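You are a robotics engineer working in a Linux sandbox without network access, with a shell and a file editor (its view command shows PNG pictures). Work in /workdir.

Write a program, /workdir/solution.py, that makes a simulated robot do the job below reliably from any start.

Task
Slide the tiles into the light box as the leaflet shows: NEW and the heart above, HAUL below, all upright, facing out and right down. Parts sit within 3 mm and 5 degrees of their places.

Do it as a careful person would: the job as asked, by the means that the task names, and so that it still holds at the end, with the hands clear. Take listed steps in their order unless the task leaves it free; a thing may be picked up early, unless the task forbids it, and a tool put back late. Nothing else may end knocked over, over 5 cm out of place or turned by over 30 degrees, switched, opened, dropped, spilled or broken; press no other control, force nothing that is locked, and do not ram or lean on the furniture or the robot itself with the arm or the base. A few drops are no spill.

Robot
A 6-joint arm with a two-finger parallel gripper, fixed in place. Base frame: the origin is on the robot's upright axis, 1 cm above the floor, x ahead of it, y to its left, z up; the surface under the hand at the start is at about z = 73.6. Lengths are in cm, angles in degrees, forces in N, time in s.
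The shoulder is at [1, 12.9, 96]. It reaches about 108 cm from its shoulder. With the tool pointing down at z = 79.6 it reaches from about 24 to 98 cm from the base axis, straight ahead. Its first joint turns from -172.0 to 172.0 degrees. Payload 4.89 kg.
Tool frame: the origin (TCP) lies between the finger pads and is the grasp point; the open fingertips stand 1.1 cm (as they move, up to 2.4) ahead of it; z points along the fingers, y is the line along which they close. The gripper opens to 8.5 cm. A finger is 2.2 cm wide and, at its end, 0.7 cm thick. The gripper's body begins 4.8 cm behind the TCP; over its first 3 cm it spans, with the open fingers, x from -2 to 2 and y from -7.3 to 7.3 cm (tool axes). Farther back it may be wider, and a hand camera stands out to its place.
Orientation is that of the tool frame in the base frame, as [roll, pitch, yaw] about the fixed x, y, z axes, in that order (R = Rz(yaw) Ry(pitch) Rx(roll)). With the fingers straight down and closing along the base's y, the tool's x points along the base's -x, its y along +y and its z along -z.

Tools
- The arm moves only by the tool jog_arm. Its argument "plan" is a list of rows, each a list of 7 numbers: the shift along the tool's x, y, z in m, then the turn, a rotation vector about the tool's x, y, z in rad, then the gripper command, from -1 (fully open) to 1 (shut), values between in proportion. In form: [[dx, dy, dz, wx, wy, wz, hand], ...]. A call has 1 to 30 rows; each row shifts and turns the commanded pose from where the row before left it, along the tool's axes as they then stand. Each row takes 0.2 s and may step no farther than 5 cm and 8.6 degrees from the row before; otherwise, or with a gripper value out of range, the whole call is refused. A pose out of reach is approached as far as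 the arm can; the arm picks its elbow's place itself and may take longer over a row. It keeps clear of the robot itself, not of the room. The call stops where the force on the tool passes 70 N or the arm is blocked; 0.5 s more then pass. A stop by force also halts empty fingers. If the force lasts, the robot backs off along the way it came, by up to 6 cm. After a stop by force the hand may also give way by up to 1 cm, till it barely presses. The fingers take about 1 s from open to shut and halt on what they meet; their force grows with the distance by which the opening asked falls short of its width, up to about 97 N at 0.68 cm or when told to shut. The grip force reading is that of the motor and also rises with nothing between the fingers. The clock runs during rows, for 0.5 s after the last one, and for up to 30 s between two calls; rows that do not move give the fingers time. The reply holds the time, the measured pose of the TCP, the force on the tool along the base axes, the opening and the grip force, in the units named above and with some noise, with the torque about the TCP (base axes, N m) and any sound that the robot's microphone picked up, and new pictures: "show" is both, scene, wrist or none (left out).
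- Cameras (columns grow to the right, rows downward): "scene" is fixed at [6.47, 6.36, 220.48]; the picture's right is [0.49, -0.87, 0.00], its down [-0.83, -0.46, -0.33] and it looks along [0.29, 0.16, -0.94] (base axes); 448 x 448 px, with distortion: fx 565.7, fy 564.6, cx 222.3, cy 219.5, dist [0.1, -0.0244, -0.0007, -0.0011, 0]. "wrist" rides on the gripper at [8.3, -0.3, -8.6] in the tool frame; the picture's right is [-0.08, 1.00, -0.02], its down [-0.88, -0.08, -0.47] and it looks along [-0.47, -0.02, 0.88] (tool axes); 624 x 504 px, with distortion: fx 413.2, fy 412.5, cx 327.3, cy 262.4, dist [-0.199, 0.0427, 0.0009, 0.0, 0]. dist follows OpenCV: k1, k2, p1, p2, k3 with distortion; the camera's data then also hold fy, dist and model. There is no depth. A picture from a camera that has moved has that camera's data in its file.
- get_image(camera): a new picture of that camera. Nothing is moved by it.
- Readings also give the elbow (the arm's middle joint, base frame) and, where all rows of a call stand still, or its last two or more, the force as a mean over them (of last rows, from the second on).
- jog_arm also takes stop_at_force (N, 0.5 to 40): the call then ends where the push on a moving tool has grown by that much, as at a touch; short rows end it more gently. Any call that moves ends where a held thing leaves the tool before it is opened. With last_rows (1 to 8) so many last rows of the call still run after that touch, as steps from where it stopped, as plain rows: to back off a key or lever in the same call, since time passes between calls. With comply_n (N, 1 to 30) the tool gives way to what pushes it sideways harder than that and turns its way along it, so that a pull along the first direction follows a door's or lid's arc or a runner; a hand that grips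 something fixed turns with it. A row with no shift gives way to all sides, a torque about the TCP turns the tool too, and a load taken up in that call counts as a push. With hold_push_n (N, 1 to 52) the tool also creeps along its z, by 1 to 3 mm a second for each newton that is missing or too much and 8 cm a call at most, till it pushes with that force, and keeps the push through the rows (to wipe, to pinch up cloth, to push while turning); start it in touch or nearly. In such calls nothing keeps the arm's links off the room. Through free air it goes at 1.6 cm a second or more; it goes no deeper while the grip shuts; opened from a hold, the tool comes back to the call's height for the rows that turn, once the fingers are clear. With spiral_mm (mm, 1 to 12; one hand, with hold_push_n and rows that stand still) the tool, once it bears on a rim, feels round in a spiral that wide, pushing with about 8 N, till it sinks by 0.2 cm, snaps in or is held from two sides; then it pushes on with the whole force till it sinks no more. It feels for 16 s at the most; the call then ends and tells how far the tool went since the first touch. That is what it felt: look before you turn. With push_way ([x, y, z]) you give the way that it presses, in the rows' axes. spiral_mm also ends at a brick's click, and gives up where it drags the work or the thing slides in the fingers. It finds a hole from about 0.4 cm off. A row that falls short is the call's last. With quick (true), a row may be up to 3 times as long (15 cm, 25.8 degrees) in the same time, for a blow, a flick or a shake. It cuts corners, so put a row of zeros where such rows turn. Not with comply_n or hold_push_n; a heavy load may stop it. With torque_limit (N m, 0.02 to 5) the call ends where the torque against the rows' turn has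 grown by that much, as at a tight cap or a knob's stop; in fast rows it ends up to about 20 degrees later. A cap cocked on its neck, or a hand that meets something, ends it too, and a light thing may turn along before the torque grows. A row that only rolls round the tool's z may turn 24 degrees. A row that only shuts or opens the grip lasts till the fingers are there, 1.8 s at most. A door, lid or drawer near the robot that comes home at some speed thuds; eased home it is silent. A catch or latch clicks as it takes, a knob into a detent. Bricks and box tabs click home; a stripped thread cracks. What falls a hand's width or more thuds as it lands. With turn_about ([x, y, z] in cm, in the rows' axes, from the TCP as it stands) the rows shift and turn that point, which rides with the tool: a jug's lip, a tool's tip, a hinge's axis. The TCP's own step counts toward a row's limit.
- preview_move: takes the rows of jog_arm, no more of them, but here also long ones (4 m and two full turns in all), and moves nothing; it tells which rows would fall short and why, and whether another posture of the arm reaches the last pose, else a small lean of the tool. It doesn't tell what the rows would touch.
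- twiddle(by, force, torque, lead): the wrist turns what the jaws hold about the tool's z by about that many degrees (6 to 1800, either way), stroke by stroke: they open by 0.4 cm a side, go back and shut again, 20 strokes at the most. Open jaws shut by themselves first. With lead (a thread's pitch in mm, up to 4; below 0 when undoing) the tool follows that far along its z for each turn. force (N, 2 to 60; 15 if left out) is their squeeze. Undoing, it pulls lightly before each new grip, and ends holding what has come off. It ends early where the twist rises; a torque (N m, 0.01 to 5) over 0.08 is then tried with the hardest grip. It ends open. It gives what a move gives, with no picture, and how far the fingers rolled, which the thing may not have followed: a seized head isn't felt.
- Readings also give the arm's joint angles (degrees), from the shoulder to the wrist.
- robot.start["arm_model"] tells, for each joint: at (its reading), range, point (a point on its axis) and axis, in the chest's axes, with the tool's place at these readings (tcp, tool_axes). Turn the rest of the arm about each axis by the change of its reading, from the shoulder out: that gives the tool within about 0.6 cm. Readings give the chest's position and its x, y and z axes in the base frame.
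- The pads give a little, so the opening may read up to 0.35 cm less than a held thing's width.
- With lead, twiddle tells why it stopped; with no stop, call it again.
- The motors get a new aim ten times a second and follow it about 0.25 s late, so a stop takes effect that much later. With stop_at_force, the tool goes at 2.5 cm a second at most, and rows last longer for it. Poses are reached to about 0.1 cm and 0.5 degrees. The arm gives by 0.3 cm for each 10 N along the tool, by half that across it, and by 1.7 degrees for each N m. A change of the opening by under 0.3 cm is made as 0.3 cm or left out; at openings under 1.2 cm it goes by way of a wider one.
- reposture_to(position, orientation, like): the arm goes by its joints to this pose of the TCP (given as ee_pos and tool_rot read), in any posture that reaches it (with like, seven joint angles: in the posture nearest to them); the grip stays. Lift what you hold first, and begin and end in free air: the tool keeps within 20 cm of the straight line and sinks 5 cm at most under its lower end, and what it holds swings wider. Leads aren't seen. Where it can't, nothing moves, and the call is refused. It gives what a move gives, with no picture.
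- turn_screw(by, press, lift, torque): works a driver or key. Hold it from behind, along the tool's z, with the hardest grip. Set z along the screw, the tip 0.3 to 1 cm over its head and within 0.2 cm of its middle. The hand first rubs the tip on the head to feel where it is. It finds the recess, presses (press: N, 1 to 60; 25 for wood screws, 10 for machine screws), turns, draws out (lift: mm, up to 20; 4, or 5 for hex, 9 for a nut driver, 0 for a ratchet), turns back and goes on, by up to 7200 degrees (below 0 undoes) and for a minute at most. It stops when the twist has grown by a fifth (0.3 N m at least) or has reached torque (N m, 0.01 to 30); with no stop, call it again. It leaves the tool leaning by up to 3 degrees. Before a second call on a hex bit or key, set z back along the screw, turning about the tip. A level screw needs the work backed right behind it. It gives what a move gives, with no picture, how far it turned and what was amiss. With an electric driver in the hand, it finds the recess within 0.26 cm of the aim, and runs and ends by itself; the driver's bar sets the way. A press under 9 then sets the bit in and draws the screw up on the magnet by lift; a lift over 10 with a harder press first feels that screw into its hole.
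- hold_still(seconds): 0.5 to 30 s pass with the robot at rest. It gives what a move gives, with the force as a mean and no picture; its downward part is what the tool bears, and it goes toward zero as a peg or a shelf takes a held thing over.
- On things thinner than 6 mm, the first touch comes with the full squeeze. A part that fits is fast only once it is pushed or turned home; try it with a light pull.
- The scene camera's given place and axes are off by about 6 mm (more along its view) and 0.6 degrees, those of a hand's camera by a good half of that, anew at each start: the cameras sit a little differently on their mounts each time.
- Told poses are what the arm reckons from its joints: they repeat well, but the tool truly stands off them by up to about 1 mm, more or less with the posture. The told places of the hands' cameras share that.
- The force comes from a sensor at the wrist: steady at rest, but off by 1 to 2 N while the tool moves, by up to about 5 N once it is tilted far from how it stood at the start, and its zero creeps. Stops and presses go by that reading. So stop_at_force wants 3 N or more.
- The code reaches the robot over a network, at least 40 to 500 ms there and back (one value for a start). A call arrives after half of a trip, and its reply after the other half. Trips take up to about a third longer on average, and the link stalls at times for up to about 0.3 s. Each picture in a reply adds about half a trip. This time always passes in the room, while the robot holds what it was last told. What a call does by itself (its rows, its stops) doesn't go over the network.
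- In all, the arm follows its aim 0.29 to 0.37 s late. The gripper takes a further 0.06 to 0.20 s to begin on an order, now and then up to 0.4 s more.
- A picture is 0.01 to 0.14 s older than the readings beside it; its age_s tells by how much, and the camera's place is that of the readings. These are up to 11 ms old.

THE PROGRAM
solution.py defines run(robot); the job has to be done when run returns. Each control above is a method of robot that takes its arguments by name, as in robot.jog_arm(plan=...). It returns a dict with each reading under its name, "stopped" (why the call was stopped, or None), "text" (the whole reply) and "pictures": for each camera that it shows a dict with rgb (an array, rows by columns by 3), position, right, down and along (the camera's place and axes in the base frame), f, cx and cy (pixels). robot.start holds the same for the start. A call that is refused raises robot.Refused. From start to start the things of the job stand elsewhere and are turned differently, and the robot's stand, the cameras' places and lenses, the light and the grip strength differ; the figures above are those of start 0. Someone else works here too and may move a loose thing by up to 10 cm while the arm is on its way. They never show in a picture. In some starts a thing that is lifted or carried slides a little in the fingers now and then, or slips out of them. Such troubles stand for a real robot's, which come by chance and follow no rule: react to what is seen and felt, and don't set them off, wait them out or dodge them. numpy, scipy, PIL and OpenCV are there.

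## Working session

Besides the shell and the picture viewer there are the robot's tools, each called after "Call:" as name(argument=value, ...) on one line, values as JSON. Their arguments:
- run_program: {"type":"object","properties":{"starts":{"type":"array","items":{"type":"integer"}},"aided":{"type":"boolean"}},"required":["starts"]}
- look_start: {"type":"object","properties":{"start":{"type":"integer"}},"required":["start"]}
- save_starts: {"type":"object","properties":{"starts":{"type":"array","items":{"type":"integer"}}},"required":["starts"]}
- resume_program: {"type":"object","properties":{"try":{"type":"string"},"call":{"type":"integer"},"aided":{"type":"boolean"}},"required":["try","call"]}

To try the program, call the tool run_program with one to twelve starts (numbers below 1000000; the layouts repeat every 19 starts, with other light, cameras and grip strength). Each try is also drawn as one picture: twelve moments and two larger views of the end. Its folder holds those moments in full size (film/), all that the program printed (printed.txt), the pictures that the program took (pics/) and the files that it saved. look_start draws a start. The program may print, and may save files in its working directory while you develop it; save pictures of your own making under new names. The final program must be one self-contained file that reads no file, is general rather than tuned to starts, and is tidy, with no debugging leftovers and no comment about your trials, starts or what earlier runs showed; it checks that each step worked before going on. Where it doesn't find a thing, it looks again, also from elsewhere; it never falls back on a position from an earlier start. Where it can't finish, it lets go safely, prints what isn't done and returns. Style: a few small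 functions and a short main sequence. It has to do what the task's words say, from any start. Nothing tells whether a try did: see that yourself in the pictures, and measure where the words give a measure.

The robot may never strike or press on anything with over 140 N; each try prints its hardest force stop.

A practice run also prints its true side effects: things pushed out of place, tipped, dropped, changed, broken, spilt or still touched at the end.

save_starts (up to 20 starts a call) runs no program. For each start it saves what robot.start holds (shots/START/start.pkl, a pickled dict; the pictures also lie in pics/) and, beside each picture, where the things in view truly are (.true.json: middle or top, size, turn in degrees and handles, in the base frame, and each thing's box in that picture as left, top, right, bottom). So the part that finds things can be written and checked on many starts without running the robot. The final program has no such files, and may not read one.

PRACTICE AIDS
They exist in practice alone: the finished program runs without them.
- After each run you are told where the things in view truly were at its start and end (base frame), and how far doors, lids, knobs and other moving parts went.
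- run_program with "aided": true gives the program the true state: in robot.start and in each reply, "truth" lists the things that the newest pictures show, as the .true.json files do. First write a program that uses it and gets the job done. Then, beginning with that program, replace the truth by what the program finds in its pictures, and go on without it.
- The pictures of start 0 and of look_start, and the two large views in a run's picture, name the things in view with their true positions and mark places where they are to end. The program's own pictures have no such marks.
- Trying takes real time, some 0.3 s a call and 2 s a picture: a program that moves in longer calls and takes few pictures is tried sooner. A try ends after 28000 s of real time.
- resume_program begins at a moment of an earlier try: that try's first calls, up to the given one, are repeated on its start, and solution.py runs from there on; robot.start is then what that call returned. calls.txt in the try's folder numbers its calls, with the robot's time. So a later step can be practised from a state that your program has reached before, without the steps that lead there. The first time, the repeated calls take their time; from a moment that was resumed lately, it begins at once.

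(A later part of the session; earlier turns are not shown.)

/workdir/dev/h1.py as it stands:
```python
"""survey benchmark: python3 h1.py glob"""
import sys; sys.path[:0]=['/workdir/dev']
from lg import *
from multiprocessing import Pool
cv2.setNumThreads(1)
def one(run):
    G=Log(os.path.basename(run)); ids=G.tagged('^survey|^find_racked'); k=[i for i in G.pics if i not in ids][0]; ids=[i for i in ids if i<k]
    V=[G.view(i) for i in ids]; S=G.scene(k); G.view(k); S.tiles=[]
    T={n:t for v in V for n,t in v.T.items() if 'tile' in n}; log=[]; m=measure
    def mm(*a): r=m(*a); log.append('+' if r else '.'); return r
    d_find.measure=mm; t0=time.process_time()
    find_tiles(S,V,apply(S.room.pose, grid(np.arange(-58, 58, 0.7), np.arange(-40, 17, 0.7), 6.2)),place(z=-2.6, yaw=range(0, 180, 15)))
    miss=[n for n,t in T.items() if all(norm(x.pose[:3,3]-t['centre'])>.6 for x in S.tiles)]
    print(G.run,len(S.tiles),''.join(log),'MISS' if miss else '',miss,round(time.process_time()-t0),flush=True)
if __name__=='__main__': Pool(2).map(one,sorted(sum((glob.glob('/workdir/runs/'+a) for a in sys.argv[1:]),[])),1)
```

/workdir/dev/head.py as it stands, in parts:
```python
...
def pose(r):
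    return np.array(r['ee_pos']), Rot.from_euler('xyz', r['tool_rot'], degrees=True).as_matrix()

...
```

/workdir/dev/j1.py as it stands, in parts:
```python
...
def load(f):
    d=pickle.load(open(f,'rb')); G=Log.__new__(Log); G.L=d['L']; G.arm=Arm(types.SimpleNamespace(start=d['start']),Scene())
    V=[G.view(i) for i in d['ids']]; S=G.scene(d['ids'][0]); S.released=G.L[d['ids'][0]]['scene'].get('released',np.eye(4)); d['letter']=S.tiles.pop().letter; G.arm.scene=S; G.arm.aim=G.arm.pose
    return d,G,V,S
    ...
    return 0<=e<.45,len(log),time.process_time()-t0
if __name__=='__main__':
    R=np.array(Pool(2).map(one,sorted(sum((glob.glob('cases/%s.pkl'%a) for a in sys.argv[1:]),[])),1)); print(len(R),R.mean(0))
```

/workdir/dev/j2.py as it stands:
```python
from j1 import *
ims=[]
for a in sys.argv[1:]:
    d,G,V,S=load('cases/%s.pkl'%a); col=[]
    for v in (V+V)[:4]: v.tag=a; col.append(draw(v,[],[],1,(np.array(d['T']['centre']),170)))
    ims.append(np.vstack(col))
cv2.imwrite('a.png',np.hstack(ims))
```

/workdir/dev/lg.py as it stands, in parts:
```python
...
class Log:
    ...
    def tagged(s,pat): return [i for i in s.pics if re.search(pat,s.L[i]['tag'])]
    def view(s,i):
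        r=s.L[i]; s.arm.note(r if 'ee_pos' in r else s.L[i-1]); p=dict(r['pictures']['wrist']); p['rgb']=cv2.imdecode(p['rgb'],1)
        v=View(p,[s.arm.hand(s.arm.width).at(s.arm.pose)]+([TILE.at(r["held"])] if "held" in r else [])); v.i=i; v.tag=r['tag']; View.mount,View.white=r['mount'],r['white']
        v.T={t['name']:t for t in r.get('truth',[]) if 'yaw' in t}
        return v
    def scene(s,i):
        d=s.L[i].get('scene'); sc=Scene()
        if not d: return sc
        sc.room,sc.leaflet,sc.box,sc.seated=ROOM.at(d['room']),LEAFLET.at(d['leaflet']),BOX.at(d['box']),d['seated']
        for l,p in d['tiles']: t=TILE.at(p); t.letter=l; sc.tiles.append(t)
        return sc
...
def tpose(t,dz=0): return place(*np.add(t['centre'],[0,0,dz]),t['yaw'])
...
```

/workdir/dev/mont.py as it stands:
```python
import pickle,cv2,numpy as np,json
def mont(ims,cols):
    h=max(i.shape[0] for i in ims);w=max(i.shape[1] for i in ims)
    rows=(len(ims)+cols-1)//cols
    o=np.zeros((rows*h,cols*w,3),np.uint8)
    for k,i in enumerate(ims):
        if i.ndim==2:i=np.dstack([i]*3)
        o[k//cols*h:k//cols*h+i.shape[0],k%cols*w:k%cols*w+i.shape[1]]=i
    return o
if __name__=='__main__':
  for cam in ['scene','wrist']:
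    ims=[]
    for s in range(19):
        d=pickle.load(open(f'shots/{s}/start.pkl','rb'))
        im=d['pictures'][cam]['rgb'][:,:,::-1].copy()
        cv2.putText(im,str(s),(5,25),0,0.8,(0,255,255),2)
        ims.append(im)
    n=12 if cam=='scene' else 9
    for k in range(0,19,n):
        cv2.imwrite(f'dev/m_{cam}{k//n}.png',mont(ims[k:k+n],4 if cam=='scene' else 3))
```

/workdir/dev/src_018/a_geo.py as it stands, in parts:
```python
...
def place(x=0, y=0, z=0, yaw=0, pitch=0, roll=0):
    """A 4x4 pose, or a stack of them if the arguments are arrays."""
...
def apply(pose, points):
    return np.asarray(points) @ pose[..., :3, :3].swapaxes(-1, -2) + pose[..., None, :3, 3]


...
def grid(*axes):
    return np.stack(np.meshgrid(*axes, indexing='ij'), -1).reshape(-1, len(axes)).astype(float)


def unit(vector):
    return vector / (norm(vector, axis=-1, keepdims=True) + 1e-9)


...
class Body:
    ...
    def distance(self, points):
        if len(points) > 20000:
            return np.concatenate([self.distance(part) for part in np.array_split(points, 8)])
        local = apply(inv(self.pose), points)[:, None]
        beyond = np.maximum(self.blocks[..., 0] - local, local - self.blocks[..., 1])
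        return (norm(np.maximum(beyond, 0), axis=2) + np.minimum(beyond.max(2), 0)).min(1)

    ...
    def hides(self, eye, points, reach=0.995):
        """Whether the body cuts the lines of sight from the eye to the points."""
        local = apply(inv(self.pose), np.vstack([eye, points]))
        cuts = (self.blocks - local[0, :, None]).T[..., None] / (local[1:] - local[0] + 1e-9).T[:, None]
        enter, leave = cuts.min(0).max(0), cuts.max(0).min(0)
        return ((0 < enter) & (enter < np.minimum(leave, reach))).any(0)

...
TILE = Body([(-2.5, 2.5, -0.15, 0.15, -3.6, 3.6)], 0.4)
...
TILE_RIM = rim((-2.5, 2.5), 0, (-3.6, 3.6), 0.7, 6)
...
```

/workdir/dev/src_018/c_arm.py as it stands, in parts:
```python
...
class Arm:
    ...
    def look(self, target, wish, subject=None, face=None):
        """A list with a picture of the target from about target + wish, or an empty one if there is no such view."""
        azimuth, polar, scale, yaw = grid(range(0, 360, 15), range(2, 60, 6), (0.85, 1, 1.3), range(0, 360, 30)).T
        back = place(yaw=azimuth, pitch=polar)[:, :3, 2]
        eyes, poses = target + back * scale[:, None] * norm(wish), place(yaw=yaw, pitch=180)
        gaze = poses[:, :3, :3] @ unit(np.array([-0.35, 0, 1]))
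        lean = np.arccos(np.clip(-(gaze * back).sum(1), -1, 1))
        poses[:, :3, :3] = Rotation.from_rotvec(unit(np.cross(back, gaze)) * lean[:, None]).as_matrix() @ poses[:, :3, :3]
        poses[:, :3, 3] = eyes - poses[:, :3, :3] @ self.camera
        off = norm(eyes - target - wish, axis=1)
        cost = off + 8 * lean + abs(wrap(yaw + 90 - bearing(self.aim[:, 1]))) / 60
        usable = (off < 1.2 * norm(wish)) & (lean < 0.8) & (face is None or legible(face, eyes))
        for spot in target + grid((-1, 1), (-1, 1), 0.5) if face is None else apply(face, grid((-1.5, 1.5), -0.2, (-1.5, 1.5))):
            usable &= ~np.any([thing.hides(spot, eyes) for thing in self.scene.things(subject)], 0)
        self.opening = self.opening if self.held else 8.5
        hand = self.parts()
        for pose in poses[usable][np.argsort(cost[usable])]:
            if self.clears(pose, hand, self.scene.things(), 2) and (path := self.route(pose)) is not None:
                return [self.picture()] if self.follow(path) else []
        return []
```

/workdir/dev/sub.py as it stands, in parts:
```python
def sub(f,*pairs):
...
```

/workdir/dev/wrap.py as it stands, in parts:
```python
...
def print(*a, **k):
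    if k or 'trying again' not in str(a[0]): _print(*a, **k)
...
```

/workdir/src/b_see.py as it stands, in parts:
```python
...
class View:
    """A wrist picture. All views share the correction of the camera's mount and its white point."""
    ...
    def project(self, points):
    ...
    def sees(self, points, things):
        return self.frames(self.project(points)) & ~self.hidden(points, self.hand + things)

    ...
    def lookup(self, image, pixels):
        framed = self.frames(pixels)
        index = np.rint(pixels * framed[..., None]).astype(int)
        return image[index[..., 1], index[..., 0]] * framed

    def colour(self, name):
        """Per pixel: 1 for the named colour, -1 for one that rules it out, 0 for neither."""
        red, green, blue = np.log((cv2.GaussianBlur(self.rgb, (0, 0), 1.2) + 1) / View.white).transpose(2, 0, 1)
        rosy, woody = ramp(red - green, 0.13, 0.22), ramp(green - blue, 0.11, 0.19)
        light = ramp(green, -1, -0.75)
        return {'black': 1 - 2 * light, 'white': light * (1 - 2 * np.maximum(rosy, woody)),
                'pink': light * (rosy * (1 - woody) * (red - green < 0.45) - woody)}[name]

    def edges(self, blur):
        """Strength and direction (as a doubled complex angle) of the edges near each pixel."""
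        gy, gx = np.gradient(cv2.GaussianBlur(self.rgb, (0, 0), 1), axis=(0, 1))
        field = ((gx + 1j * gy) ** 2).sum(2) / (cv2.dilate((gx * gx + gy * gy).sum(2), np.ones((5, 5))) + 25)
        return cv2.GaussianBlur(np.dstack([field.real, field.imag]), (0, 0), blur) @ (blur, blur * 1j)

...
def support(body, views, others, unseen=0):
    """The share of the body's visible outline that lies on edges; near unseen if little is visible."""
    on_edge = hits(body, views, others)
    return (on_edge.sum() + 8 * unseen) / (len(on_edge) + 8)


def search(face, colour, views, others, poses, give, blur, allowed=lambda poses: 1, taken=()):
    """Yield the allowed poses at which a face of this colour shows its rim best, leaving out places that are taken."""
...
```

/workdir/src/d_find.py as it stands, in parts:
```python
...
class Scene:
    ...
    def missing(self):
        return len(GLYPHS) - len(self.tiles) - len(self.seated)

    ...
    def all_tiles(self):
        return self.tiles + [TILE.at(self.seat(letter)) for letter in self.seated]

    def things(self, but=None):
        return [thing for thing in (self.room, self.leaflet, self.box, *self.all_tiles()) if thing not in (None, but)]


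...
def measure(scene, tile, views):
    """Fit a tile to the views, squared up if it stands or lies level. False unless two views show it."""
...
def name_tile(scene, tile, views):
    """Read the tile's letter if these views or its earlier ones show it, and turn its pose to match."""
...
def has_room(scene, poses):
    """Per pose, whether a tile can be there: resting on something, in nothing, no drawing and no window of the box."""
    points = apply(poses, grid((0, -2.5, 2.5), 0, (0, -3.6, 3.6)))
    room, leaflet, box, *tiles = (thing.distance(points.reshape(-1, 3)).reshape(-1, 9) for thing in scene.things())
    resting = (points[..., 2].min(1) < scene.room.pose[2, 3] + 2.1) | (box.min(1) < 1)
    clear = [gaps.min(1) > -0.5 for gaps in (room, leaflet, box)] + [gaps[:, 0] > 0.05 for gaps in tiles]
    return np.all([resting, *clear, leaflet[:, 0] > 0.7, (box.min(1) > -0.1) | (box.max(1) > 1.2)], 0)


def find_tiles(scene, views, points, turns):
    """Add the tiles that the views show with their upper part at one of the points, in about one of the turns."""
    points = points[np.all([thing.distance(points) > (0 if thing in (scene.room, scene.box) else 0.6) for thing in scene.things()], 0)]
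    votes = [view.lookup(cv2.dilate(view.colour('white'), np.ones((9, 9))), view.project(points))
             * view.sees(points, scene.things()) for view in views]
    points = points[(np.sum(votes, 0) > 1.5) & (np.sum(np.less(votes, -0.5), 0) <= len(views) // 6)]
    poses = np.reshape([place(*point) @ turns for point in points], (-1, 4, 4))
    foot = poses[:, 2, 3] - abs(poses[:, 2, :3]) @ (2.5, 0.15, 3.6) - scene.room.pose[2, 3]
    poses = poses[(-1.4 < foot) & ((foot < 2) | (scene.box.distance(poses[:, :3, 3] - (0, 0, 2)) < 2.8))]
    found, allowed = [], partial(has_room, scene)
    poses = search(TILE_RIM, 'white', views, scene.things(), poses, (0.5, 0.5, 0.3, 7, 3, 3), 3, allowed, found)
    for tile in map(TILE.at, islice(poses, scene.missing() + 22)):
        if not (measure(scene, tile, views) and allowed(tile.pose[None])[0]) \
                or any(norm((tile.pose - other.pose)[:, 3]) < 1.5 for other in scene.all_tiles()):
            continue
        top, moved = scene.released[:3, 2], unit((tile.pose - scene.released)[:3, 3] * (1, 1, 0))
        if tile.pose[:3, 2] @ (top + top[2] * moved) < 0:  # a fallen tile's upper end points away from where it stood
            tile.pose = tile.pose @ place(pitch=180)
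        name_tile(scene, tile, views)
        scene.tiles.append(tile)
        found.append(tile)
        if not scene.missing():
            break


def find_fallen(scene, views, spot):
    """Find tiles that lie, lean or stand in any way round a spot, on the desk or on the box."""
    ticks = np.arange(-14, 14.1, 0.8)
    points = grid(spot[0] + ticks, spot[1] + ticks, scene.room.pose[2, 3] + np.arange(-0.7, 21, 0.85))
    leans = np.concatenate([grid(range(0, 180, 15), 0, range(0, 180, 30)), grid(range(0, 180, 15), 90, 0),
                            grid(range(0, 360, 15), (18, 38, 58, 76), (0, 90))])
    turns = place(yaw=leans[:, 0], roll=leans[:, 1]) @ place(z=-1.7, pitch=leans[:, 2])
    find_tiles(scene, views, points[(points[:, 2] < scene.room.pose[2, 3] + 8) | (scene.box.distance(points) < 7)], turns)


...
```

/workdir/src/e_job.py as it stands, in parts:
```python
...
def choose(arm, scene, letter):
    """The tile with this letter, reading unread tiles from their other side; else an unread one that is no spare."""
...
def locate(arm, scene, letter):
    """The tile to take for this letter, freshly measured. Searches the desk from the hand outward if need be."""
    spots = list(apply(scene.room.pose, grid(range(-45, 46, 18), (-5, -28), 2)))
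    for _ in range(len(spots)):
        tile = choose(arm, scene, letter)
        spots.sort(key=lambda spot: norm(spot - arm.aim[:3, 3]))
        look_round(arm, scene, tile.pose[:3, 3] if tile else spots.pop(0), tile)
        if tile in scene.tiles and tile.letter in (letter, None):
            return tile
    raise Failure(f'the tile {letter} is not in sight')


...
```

```bash
cd /workdir/dev && export OMP_NUM_THREADS=1 OPENBLAS_NUM_THREADS=1 && python3 - <<'E'
from sub import sub
sub('src/e_job.py',
'''    for _ in range(len(spots)):
        tile = choose(arm, scene, letter)
''','''    for _ in range(2 * len(spots)):
        tile = choose(arm, scene, letter)
        if not (tile or spots):
            break
''')
sub('src/d_find.py',
('    resting = (points', 'def find_tiles'),
'''    foot = points[..., 2].min(1) - scene.room.pose[2, 3]
    resting = (foot < 2.1) | (box.min(1) < 1)
    clear = [gaps.min(1) > -0.5 for gaps in (room, leaflet, box)] + [gaps[:, 0] > 0.05 for gaps in tiles]
    drawing, window = (leaflet[:, 0] < 0.7) & (foot > 0.4), (box.min(1) < -0.1) & (box.max(1) < 1.2)
    return np.all([resting, *clear, ~drawing, ~window], 0)


''')
E
cat > j7.py <<'E'
"""fallen benchmark with whiteness stats"""
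from j1 import *
def white(tile,views,others):
    P=apply(tile.pose,TILE_RIM[2]); w=np.concatenate([v.lookup(v.colour('white'),v.project(P))[v.sees(P,others)] for v in views])
    g=np.concatenate([np.log(v.lookup(v.rgb[...,1],v.project(P))/View.white[1]+1e-3)[v.sees(P,others)] for v in views])
    c=np.concatenate([abs(v.lookup(v.edges(1.5),v.project(P)))[v.sees(P,others)] for v in views])
    return np.array([w.mean(),(w>0).mean(),np.percentile(g,15),np.median(g),c.mean()])
def one(f):
    d,G,V,S=load(f); t=d['T']; n=len(S.tiles); log=[]; t0=time.process_time(); R=[]
    TT=[x['centre'] for v in V for k,x in v.T.items() if 'tile' in k]
    def mm(sc,tile,v):
        near=norm(tile.pose[:3,3]-t['centre'])<1.2; r=measure(sc,tile,v); log.append('.+oO'[r+2*near])
        if r and has_room(sc,tile.pose[None])[0]: R.append((os.path.basename(f)[:-4],norm(tile.pose[:3,3]-TT,axis=1).min(),white(tile,v,sc.things()),support(tile,v,sc.things())))
        return r
    d_find.measure=mm; find_fallen(S,V,d['spot']); B=inv(S.room.pose)
    S.tiles[n:]=sorted(S.tiles[n:],key=lambda x:-norm(x.pose[:3,3]-t['centre']))
    e=norm(S.tiles[-1].pose[:3,3]-t['centre']) if len(S.tiles)>n else -1
    if 0<=e<.45: pickle.dump((S.tiles[-1].letter,S.tiles[-1].pose),open(f[:-3]+'pose','wb'))
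    else: print(os.path.basename(f)[:-4],'%.1f'%e,''.join(log),(B@tpose(t))[:3,3].round(1),t['tilt'],round(time.process_time()-t0),flush=True)
    return 0<=e<.45,R
if __name__=='__main__':
    R=Pool(2).map(one,sorted(sum((glob.glob('cases/%s.pkl'%a) for a in sys.argv[1:]),[])),1); print(len(R),sum(r[0] for r in R)); R=sum((r[1] for r in R),[]); pickle.dump(R,open('j7.pkl','wb'))
    print('true',np.percentile([r[2] for r in R if r[1]<.45],[0,3,10,50,90,100],axis=0))
    for r in R:
        if r[1]>=.45 or r[2][1]<.8: print(r)
E
timeout 3000 python3 j7.py '*'
```

```text
013_2005_369 -1.0 +.+.................... [-35.9 -13.1   2.6] 90 24
013_2007_55 8.2 + [-35.4  -8.5   0.2] 90 26
016_2011_141 10.9 .+++ [-34.2 -11.    2.5] 90 51
016_2011_325 0.5 ..O [-11.9 -13.9   5.8] 0 61
Still running in the background as job /tmp/bash_jobs.1000/733e5b6f5e15 (pid 6536).
```

```bash
cat /tmp/bash_jobs.1000/733e5b6f5e15/stdout; tail -3 /tmp/bash_jobs.1000/733e5b6f5e15/stderr
```

```text
013_2005_369 -1.0 +.+.................... [-35.9 -13.1   2.6] 90 24
013_2007_55 8.2 + [-35.4  -8.5   0.2] 90 26
016_2011_141 10.9 .+++ [-34.2 -11.    2.5] 90 51
016_2011_325 0.5 ..O [-11.9 -13.9   5.8] 0 61
016_2016_282 9.8 ...+ [-34.   -9.6   2.6] 90 47
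018_2021_315 -1.0 ....................... [-16.7 -10.6  11. ] 0 34
104 98
true [[ 0.28  0.36 -2.28 -1.3   0.02]
 [ 0.34  0.65 -1.31 -0.62  0.02]
 [ 0.63  0.71 -0.68 -0.43  0.02]
 [ 1.    1.   -0.2  -0.07  0.12]
 [ 1.    1.    0.03  0.09  0.37]
 [ 1.    1.    0.26  0.28  0.47]]
('012_3_180', 0.24805354113709474, array([ 0.63,  0.66, -1.91, -0.6 ,  0.42]), 0.7177033492822966)
('012_3_180', 1.4745768142078899, array([ 0.56,  0.6 , -2.69, -0.74,  0.32]), 0.7384615384615385)
('013_2002_1082', 0.21123953909205062, array([ 0.28,  0.36, -2.28, -1.3 ,  0.47]), 0.7514792899408284)
('013_2002_791', 0.10175929397955158, array([ 0.56,  0.77, -0.51, -0.16,  0.36]), 0.8984771573604061)
('013_2002_791', 8.331126253539177, array([ 0.86,  0.89, -0.76, -0.5 ,  0.26]), 0.7142857142857143)
('013_2003_492', 0.08237908152447206, array([ 0.39,  0.67, -0.77, -0.32,  0.37]), 0.9369369369369369)
('013_2003_95', 0.10725020193210014, array([ 0.33,  0.67, -0.67, -0.28,  0.26]), 0.9215686274509803)
('013_2004_506', 0.3263392759697067, array([ 0.62,  0.64, -1.86, -0.64,  0.44]), 0.7777777777777778)
('016_2011_141', 0.31844366034151694, array([ 0.68,  0.76, -1.35, -0.35,  0.47]), 0.7012195121951219)
('016_2011_141', 5.148623004454537, array([ 0.91,  0.94, -0.81, -0.42,  0.36]), 0.7751196172248804)
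('016_2011_325', 0.510996599847653, array([ 0.74,  0.74, -2.09, -0.28,  0.45]), 0.7129186602870813)
('016_2012_253', 0.12347537088849705, array([ 0.72,  0.75, -1.02, -0.51,  0.38]), 0.9526627218934911)
('016_2013_409', 5.346312172917887, array([ 0.71,  0.81, -1.1 , -0.59,  0.29]), 0.7868852459016393)
('016_2015_363', 6.500707615679326, array([ 0.71,  0.78, -1.35, -0.64,  0.45]), 0.7316017316017316)
('016_2015_59', 0.05022401006480676, array([ 0.51,  0.6 , -1.02, -0.62,  0.33]), 0.9116022099447514)
('016_2015_59', 0.5047599150710453, array([ 0.66,  0.81, -0.69, -0.59,  0.21]), 0.7317073170731707)
('016_2016_282', 5.893075751412461, array([ 0.87,  0.9 , -0.83, -0.31,  0.27]), 0.7719298245614035)
('016_2016_480', 0.06743548683959757, array([ 0.29,  0.65, -0.55, -0.16,  0.46]), 0.918918918918919)
('018_2017_170', 0.05207043900320264, array([ 0.33,  0.67, -0.69, -0.29,  0.22]), 0.8387096774193549)
('018_2019_524', 0.11987690468275715, array([ 0.4 ,  0.68, -0.76, -0.45,  0.31]), 0.8571428571428571)
('018_2021_592', 0.12990903749349783, array([ 0.38,  0.66, -0.65, -0.28,  0.36]), 0.9028571428571428)
('018_2022_195', 0.08209443108141998, array([ 0.34,  0.67, -0.45, -0.17,  0.31]), 0.802547770700637)
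```

```bash
cd /workdir/dev && python3 - <<'E'
import pickle,numpy as np
np.set_printoptions(precision=2,suppress=True)
R=pickle.load(open('j7.pkl','rb'))
for r in R:
    if r[0] in('013_2004_314','013_2007_55') or r[0].startswith('018_2023_24'): print(r)
print(np.sort([r[3] for r in R if r[1]<.45]))
print(np.sort([r[3] for r in R if r[1]>1]))
E
export OMP_NUM_THREADS=1; python3 j2.py 013_2005_369 013_2007_55 016_2011_141 016_2011_325 016_2016_282 018_2021_315 013_2004_314
```

```text
('013_2004_314', np.float64(0.08979285421525277), array([ 0.97,  0.99, -0.52, -0.22,  0.39]), np.float64(0.914572864321608))
('013_2007_55', np.float64(0.1803668402638448), array([ 1.  ,  1.  , -0.04,  0.07,  0.16]), np.float64(0.955719557195572))
('018_2023_242', np.float64(0.07686139306303655), array([ 1.  ,  1.  , -0.41, -0.09,  0.35]), np.float64(0.9424778761061947))
[0.7  0.72 0.75 0.75 0.78 0.8  0.84 0.86 0.86 0.89 0.89 0.9  0.9  0.9
 0.9  0.91 0.91 0.91 0.91 0.92 0.92 0.92 0.92 0.93 0.93 0.93 0.93 0.93
 0.94 0.94 0.94 0.94 0.94 0.94 0.94 0.95 0.95 0.95 0.95 0.95 0.95 0.95
 0.96 0.96 0.96 0.96 0.96 0.96 0.96 0.96 0.96 0.96 0.96 0.96 0.96 0.96
 0.96 0.96 0.96 0.97 0.97 0.97 0.97 0.97 0.97 0.97 0.97 0.97 0.97 0.97
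 0.97 0.97 0.97 0.97 0.97 0.97 0.97 0.97 0.97 0.97 0.97 0.97 0.97 0.97
 0.97 0.97 0.97 0.97 0.97 0.97 0.97 0.97 0.97 0.97 0.97 0.97 0.97 0.97
 0.97 0.97 0.97 0.97 0.97 0.97 0.97]
[0.71 0.73 0.74 0.77 0.78 0.79]
```

View /workdir/dev/a.png

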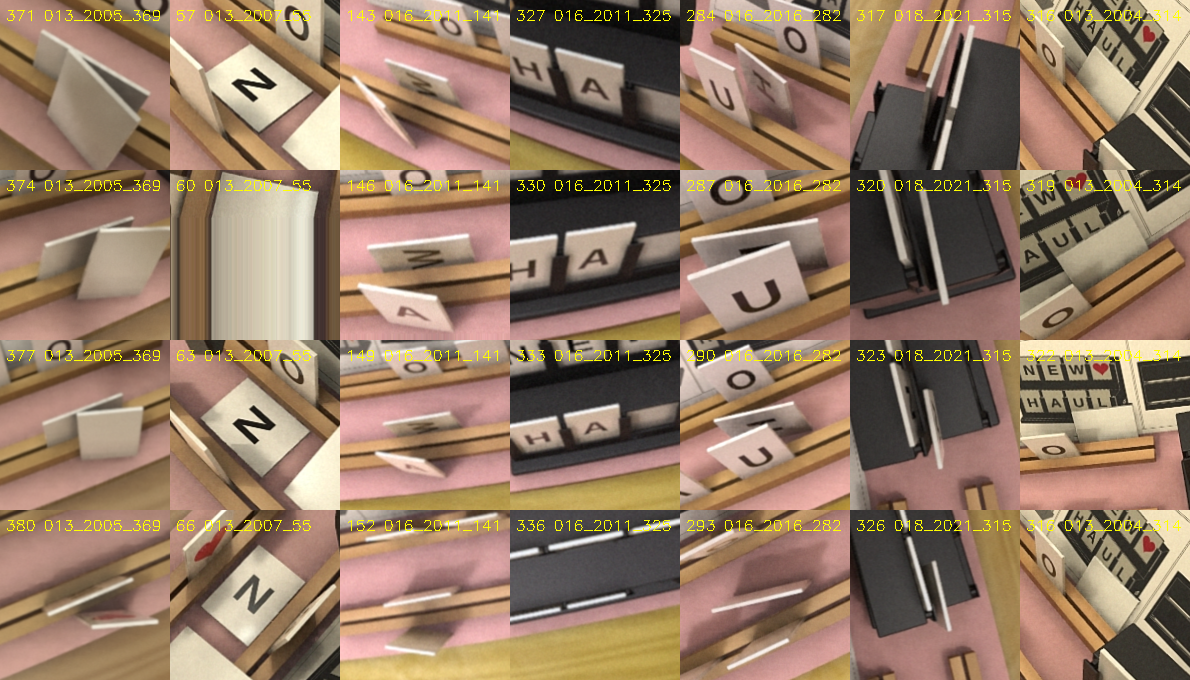

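```bash
cd /workdir && awk '$2>=315 && $2<=560' runs/018_start2021/trace.txt | grep -E "measure \(True, None|SETBACK|plan_|FAIL" | cut -c1-170 | head -24
```

```text
 748.7  315 SETBACK the tile is not in the fingers
 825.5  339 measure (True, None, array([ -15.85,   -1.42,    0.  , -158.37,   58.95,   28.34]), [0.62, 0.68, 0.68, 0.5]) [0s]
 825.5  339 measure (True, None, array([ -16.85,   -1.83,   -0.44, -173.55,   60.41,   11.25]), [0.55, 0.7, 0.64, 0.67]) [0s]
 869.2  351 measure (True, None, array([   2.01,   -8.74,   11.26,    0.  ,   -0.  , -176.5 ]), [0.43, 0.78, 0.76, 0.08]) [0s]
 901.0  357 measure (True, None, array([   1.98,   -8.74,   11.35,    0.  ,   -0.  , -176.18]), [0.68, 0.65]) [0s]
 901.0  357 plan_grip None [1s]
 901.0  357 plan_drag (array([   1.98,   -8.74,   11.35,    0.  ,   -0.  , -176.18]), array([   1.98,   -8.74,   13.34, -140.  ,    0.  ,    5.38]), array([ 1.55, -5.8 , 
 947.8  369 measure (True, None, array([   2.03,   -8.72,   11.3 ,    0.  ,   -0.  , -176.35]), [0.69, 0.74]) [0s]
 947.8  369 plan_grip None [1s]
 947.8  369 plan_drag (array([   2.03,   -8.72,   11.3 ,    0.  ,   -0.  , -176.35]), array([   2.03,   -8.72,   13.3 ,  140.  ,    0.  , -174.62]), array([ 1.55, -5.8 , 
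 994.3  381 measure (True, None, array([   1.95,   -8.76,   11.32,    0.  ,   -0.  , -176.73]), [0.66, 0.75]) [0s]
 994.3  381 plan_grip None [1s]
 994.3  381 plan_drag (array([   1.95,   -8.76,   11.32,    0.  ,   -0.  , -176.73]), array([   1.95,   -8.76,   14.91, -180.  ,    0.  , -129.62]), array([ 1.55, -5.8 , 
1034.4  393 measure (True, None, array([   1.97,   -8.77,   11.32,    0.  ,    0.  , -176.64]), [0.67, 0.64]) [0s]
1034.4  393 plan_grip None [1s]
1034.4  393 plan_drag (array([   1.97,   -8.77,   11.32,    0.  ,    0.  , -176.64]), array([  1.97,  -8.77,  14.91, 180.  ,   0.  , -39.62]), array([ 1.55, -5.8 ,  0.  ]
1076.7  405 measure (True, None, array([   1.92,   -8.73,   11.31,    0.  ,   -0.  , -176.61]), [0.62, 0.7]) [0s]
1076.7  405 plan_grip None [1s]
1076.7  405 plan_drag (array([   1.92,   -8.73,   11.31,    0.  ,   -0.  , -176.61]), array([  1.92,  -8.73,  14.9 , 180.  ,   0.  ,  95.38]), array([ 1.55, -5.8 ,  0.  ]
1126.4  418 measure (True, None, array([   1.68,   -8.59,   11.1 ,    1.15,    0.48, -177.36]), [0.66, 0.78]) [0s]
1126.4  418 plan_grip None [1s]
1126.4  418 plan_drag (array([   1.68,   -8.59,   11.1 ,    1.15,    0.48, -177.36]), array([   1.65,   -8.52,   14.69, -180.  ,    0.  ,  -84.62]), array([ 1.55, -5.8 , 
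1163.8  429 measure (True, None, array([   1.74,   -8.52,   10.96,    1.52,   -1.86, -175.94]), [0.74, 0.7]) [0s]
1163.8  429 plan_grip None [1s]
```

```bash
cd /workdir/dev && export OMP_NUM_THREADS=1 OPENBLAS_NUM_THREADS=1 && python3 - <<'E'
from sub import sub
sub('src/d_find.py',
('def find_tiles', 'def find_fallen'),
'''def white_poses(scene, views, points, turns):
    """Poses in these turns, near the desk or the box, at those free points that look white in the views."""
    things = scene.things()
    for thing in things:
        points = points[thing.distance(points) > (0 if thing in (scene.room, scene.box) else 0.6)]
    votes = [view.lookup(cv2.dilate(view.colour('white'), np.ones((9, 9))), view.project(points))
             * view.sees(points, things) for view in views]
    points = points[(np.sum(votes, 0) > 1.5) & (np.sum(np.less(votes, -0.5), 0) <= len(views) // 6)]
    poses = np.reshape([place(*point) @ turns for point in points], (-1, 4, 4))
    foot = poses[:, 2, 3] - abs(poses[:, 2, :3]) @ (2.5, 0.15, 3.6) - scene.room.pose[2, 3]
    return poses[(-1.4 < foot) & ((foot < 2) | (scene.box.distance(poses[:, :3, 3] - (0, 0, 2)) < 2.8))]


def confirm(scene, tile, views):
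    """Measure and read what may be a new tile. Near the leaflet's drawings and the box's windows it must be plain."""
    if not (measure(scene, tile, views) and has_room(scene, tile.pose[None])[0]) \\
            or any(norm((tile.pose - other.pose)[:, 3]) < 1.5 for other in scene.all_tiles()):
        return False
    top, moved = scene.released[:3, 2], unit((tile.pose - scene.released)[:3, 3] * (1, 1, 0))
    if tile.pose[:3, 2] @ (top + top[2] * moved) < 0:  # a fallen tile's upper end points away from where it stood
        tile.pose = tile.pose @ place(pitch=180)
    name_tile(scene, tile, views)
    in_the_open = min(thing.distance(tile.pose[None, :3, 3]) for thing in (scene.leaflet, scene.box)) > 1
    return tile.letter or in_the_open or support(tile, views, scene.things()) > 0.82


def find_tiles(scene, views, points, turns):
    """Add the tiles that the views show with their upper part at one of the points, in about one of the turns."""
    found = []
    poses = search(TILE_RIM, 'white', views, scene.things(), white_poses(scene, views, points, turns),
                   (0.5, 0.5, 0.3, 7, 3, 3), 3, partial(has_room, scene), found)
    for tile in map(TILE.at, islice(poses, scene.missing() + 22)):
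        if confirm(scene, tile, views):
            scene.tiles.append(tile)
            found.append(tile)
        if not scene.missing():
            break


''')
sub('src/c_arm.py',
('        for spot in target + grid', '        self.opening = self.opening if'),
'''        spots = target + grid((-1, 1), (-1, 1), 0.5) if face is None else apply(face, grid((-1.5, 1.5), -0.2, (-1.5, 1.5)))
        for spot in spots:
            if face is not None or all(thing.distance([spot]) > 0.5 for thing in others):
                usable &= ~np.any([thing.hides(spot, eyes) for thing in others], 0)
''',
"        off = norm(eyes - target - wish, axis=1)\n","        off, others = norm(eyes - target - wish, axis=1), self.scene.things(subject)\n")
E
python3 j1.py 013_2002_791 016_2011_141 016_2011_325 016_2016_282 016_2013_409 016_2015_363 013_2004_314 018_2023_242 012_3_180 013_2002_1082 013_2004_506 016_2015_59; python3 h1.py '018_start201*' '018_start2020'
```

```text
016_2011_325 0.5 ..O [-11.9 -13.9   5.8] 0 58
12 [ 0.92 20.42 42.02]
018_start2017 10 ++++++++++  [] 17
018_start2018 9 +++++++.++................ MISS ['heart tile'] 34
018_start2019 10 ++++++++++  [] 20
018_start2020 10 ++++++++++  [] 18
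```

```bash
cd /workdir/dev && export OMP_NUM_THREADS=1 OPENBLAS_NUM_THREADS=1 && for r in ../runs/01[68]*; do echo $r $(grep -m1 " find_racked [A-Za-z]*(" $r/trace.txt | grep -o "(" | wc -l); done; python3 lg.py 018_start2018 3 0.6 '^find_racked|^survey/picture'
```

```text
../runs/016_start2011 10
../runs/016_start2012 10
../runs/016_start2013 10
../runs/016_start2014 10
../runs/016_start2015 9
../runs/016_start2016 10
../runs/018_start2017 10
../runs/018_start2018 9
../runs/018_start2019 10
../runs/018_start2020 10
../runs/018_start2021 10
../runs/018_start2022 10
../runs/018_start2023 10
../runs/018_start2024 0
```

View /workdir/dev/a.png

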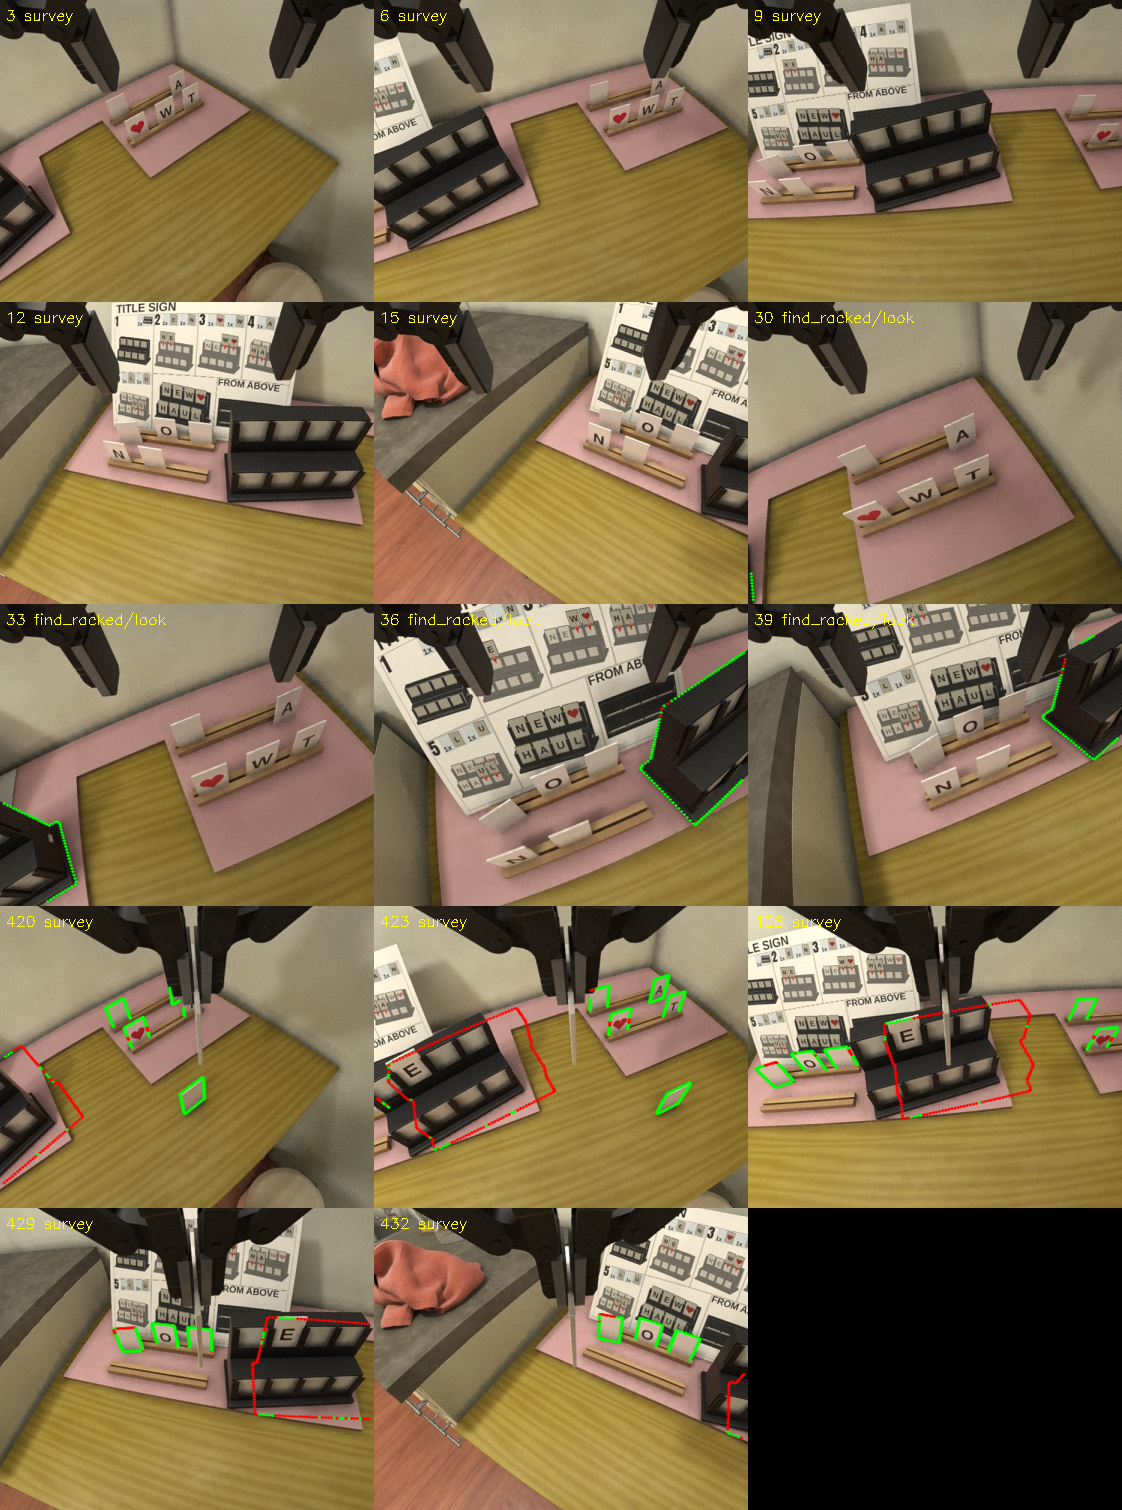

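```bash
cd /workdir/dev && export OMP_NUM_THREADS=1 OPENBLAS_NUM_THREADS=1 && cat > m2.py <<'E'
from lg import *
G=Log(sys.argv[1]); ids=G.tagged('^survey|^find_racked'); k=[i for i in G.pics if i not in ids][0]; ids=[i for i in ids if i<k]
V=[G.view(i) for i in ids]; S=G.scene(k); G.view(k); S.tiles=[]
T={n:t for v in V for n,t in v.T.items() if 'tile' in n}; print(View.white)
for n,t in T.items():
    p=np.add(t['centre'],[[0,0,2.6]])
    print(n[-6],np.array([v.lookup(cv2.dilate(v.colour('white'), np.ones((9, 9))), v.project(p))[0]*v.sees(p,S.things())[0] for v in V]).round(1), np.array([v.lookup(v.colour('white'),v.project(apply(tpose(t),TILE_RIM[2]))).mean() for v in V]).round(1))
ims=[]
for v in V[:2]+V[-4:-2]:
    ims+= [cv2.resize(np.uint8(np.dstack([v.colour('white')*127+128]*3))[::-1,::-1],None,fx=.5,fy=.5)]
    for n in ('heart tile','letter w tile'):
        c=np.log((v.lookup(v.rgb,v.project(np.add(T[n]['centre'],[[0,0,2.6],[-5,-3,-3.6]])))+1)/View.white); print(n,np.c_[c[:,0]-c[:,1],c[:,1]-c[:,2],c[:,1]].ravel())
cv2.imwrite('a.png',mont(ims,4))
E
python3 m2.py 018_start2018
```

```text
[227.76 217.98 197.29]
n [ 0. -0.  1.  1.  1. -0.  1. -0. -0. -0. -0.  1.  1.] [ 0.   0.   0.3  0.3  0.3 -0.   0.2 -0.   0.   0.   0.   0.7  0.4]
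e [ 0. -0.  1.  1.  1.  1.  1.  1. -0. -0. -0.  1.  1.] [0.  0.  0.3 0.3 0.3 0.4 0.  0.2 0.  0.  0.  0.6 0.3]
w [ 1.  1. -0. -0. -0. -0. -0. -0.  0.  1.  1. -0. -0.] [ 0.4  0.4 -0.   0.   0.   0.   0.   0.   0.   0.5  0.5  0.   0. ]
t [ 1.  1.  1. -0. -0. -0. -0. -0.  0.  1.  1. -0. -0.] [0.2 0.1 0.4 0.  0.  0.  0.  0.  0.  0.2 0.3 0.  0. ]
h [ 0. -0.  1.  1.  1.  1.  1. -0. -0. -0. -0.  1.  1.] [0.  0.  0.9 1.  1.  0.8 0.7 0.  0.  0.  0.  0.9 0.9]
a [ 1.  0. -0. -0. -0. -0. -0. -0.  0.  1.  1. -0. -0.] [0.9 0.6 0.  0.  0.  0.  0.  0.  0.  0.9 0.8 0.  0. ]
u [ 1.  1.  1. -0. -0. -0. -0. -0.  1.  1.  1. -0. -0.] [0.6 0.6 0.6 0.  0.  0.  0.  0.  0.6 0.6 0.6 0.  0. ]
l [ 0. -0.  1.  1.  1.  1.  0.  1.  1. -0. -0.  1.  1.] [ 0.  -0.   0.3  0.3  0.3  0.3  0.2  0.9  0.5  0.   0.   0.4  0.4]
o [ 0. -0.  1.  1.  1.  1.  1. -0. -0. -0. -0.  1.  1.] [0.  0.  0.3 0.3 0.3 0.3 0.5 0.1 0.  0.  0.  0.3 0.3]
t [ 1.  1. -0. -0. -0. -0. -0. -0.  0.  1.  1. -0. -0.] [0.6 0.5 0.  0.  0.  0.  0.  0.  0.  0.7 0.6 0.  0. ]Traceback (most recent call last):
  File "/workdir/dev/m2.py", line 12, in <module>
    c=np.log((v.lookup(v.rgb,v.project(np.add(T[n]['centre'],[[0,0,2.6],[-5,-3,-3.6]])))+1)/View.white); print(n,np.c_[c[:,0]-c[:,1],c[:,1]-c[:,2],c[:,1]].ravel())
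              ~~~~~~~~^^^^^^^^^^^^^^^^^^^^^^^^^^^^^^^^^^^^^^^^^^^^^^^^^^^^^^^^^^^^^^^^^^
  File "/workdir/src/b_see.py", line 46, in lookup
    return image[index[..., 1], index[..., 0]] * framed
           ~~~~~~~~~~~~~~~~~~~~~~~~~~~~~~~~~~~~^~~~~~~~
ValueError: operands could not be broadcast together with shapes (2,3) (2,) 
```

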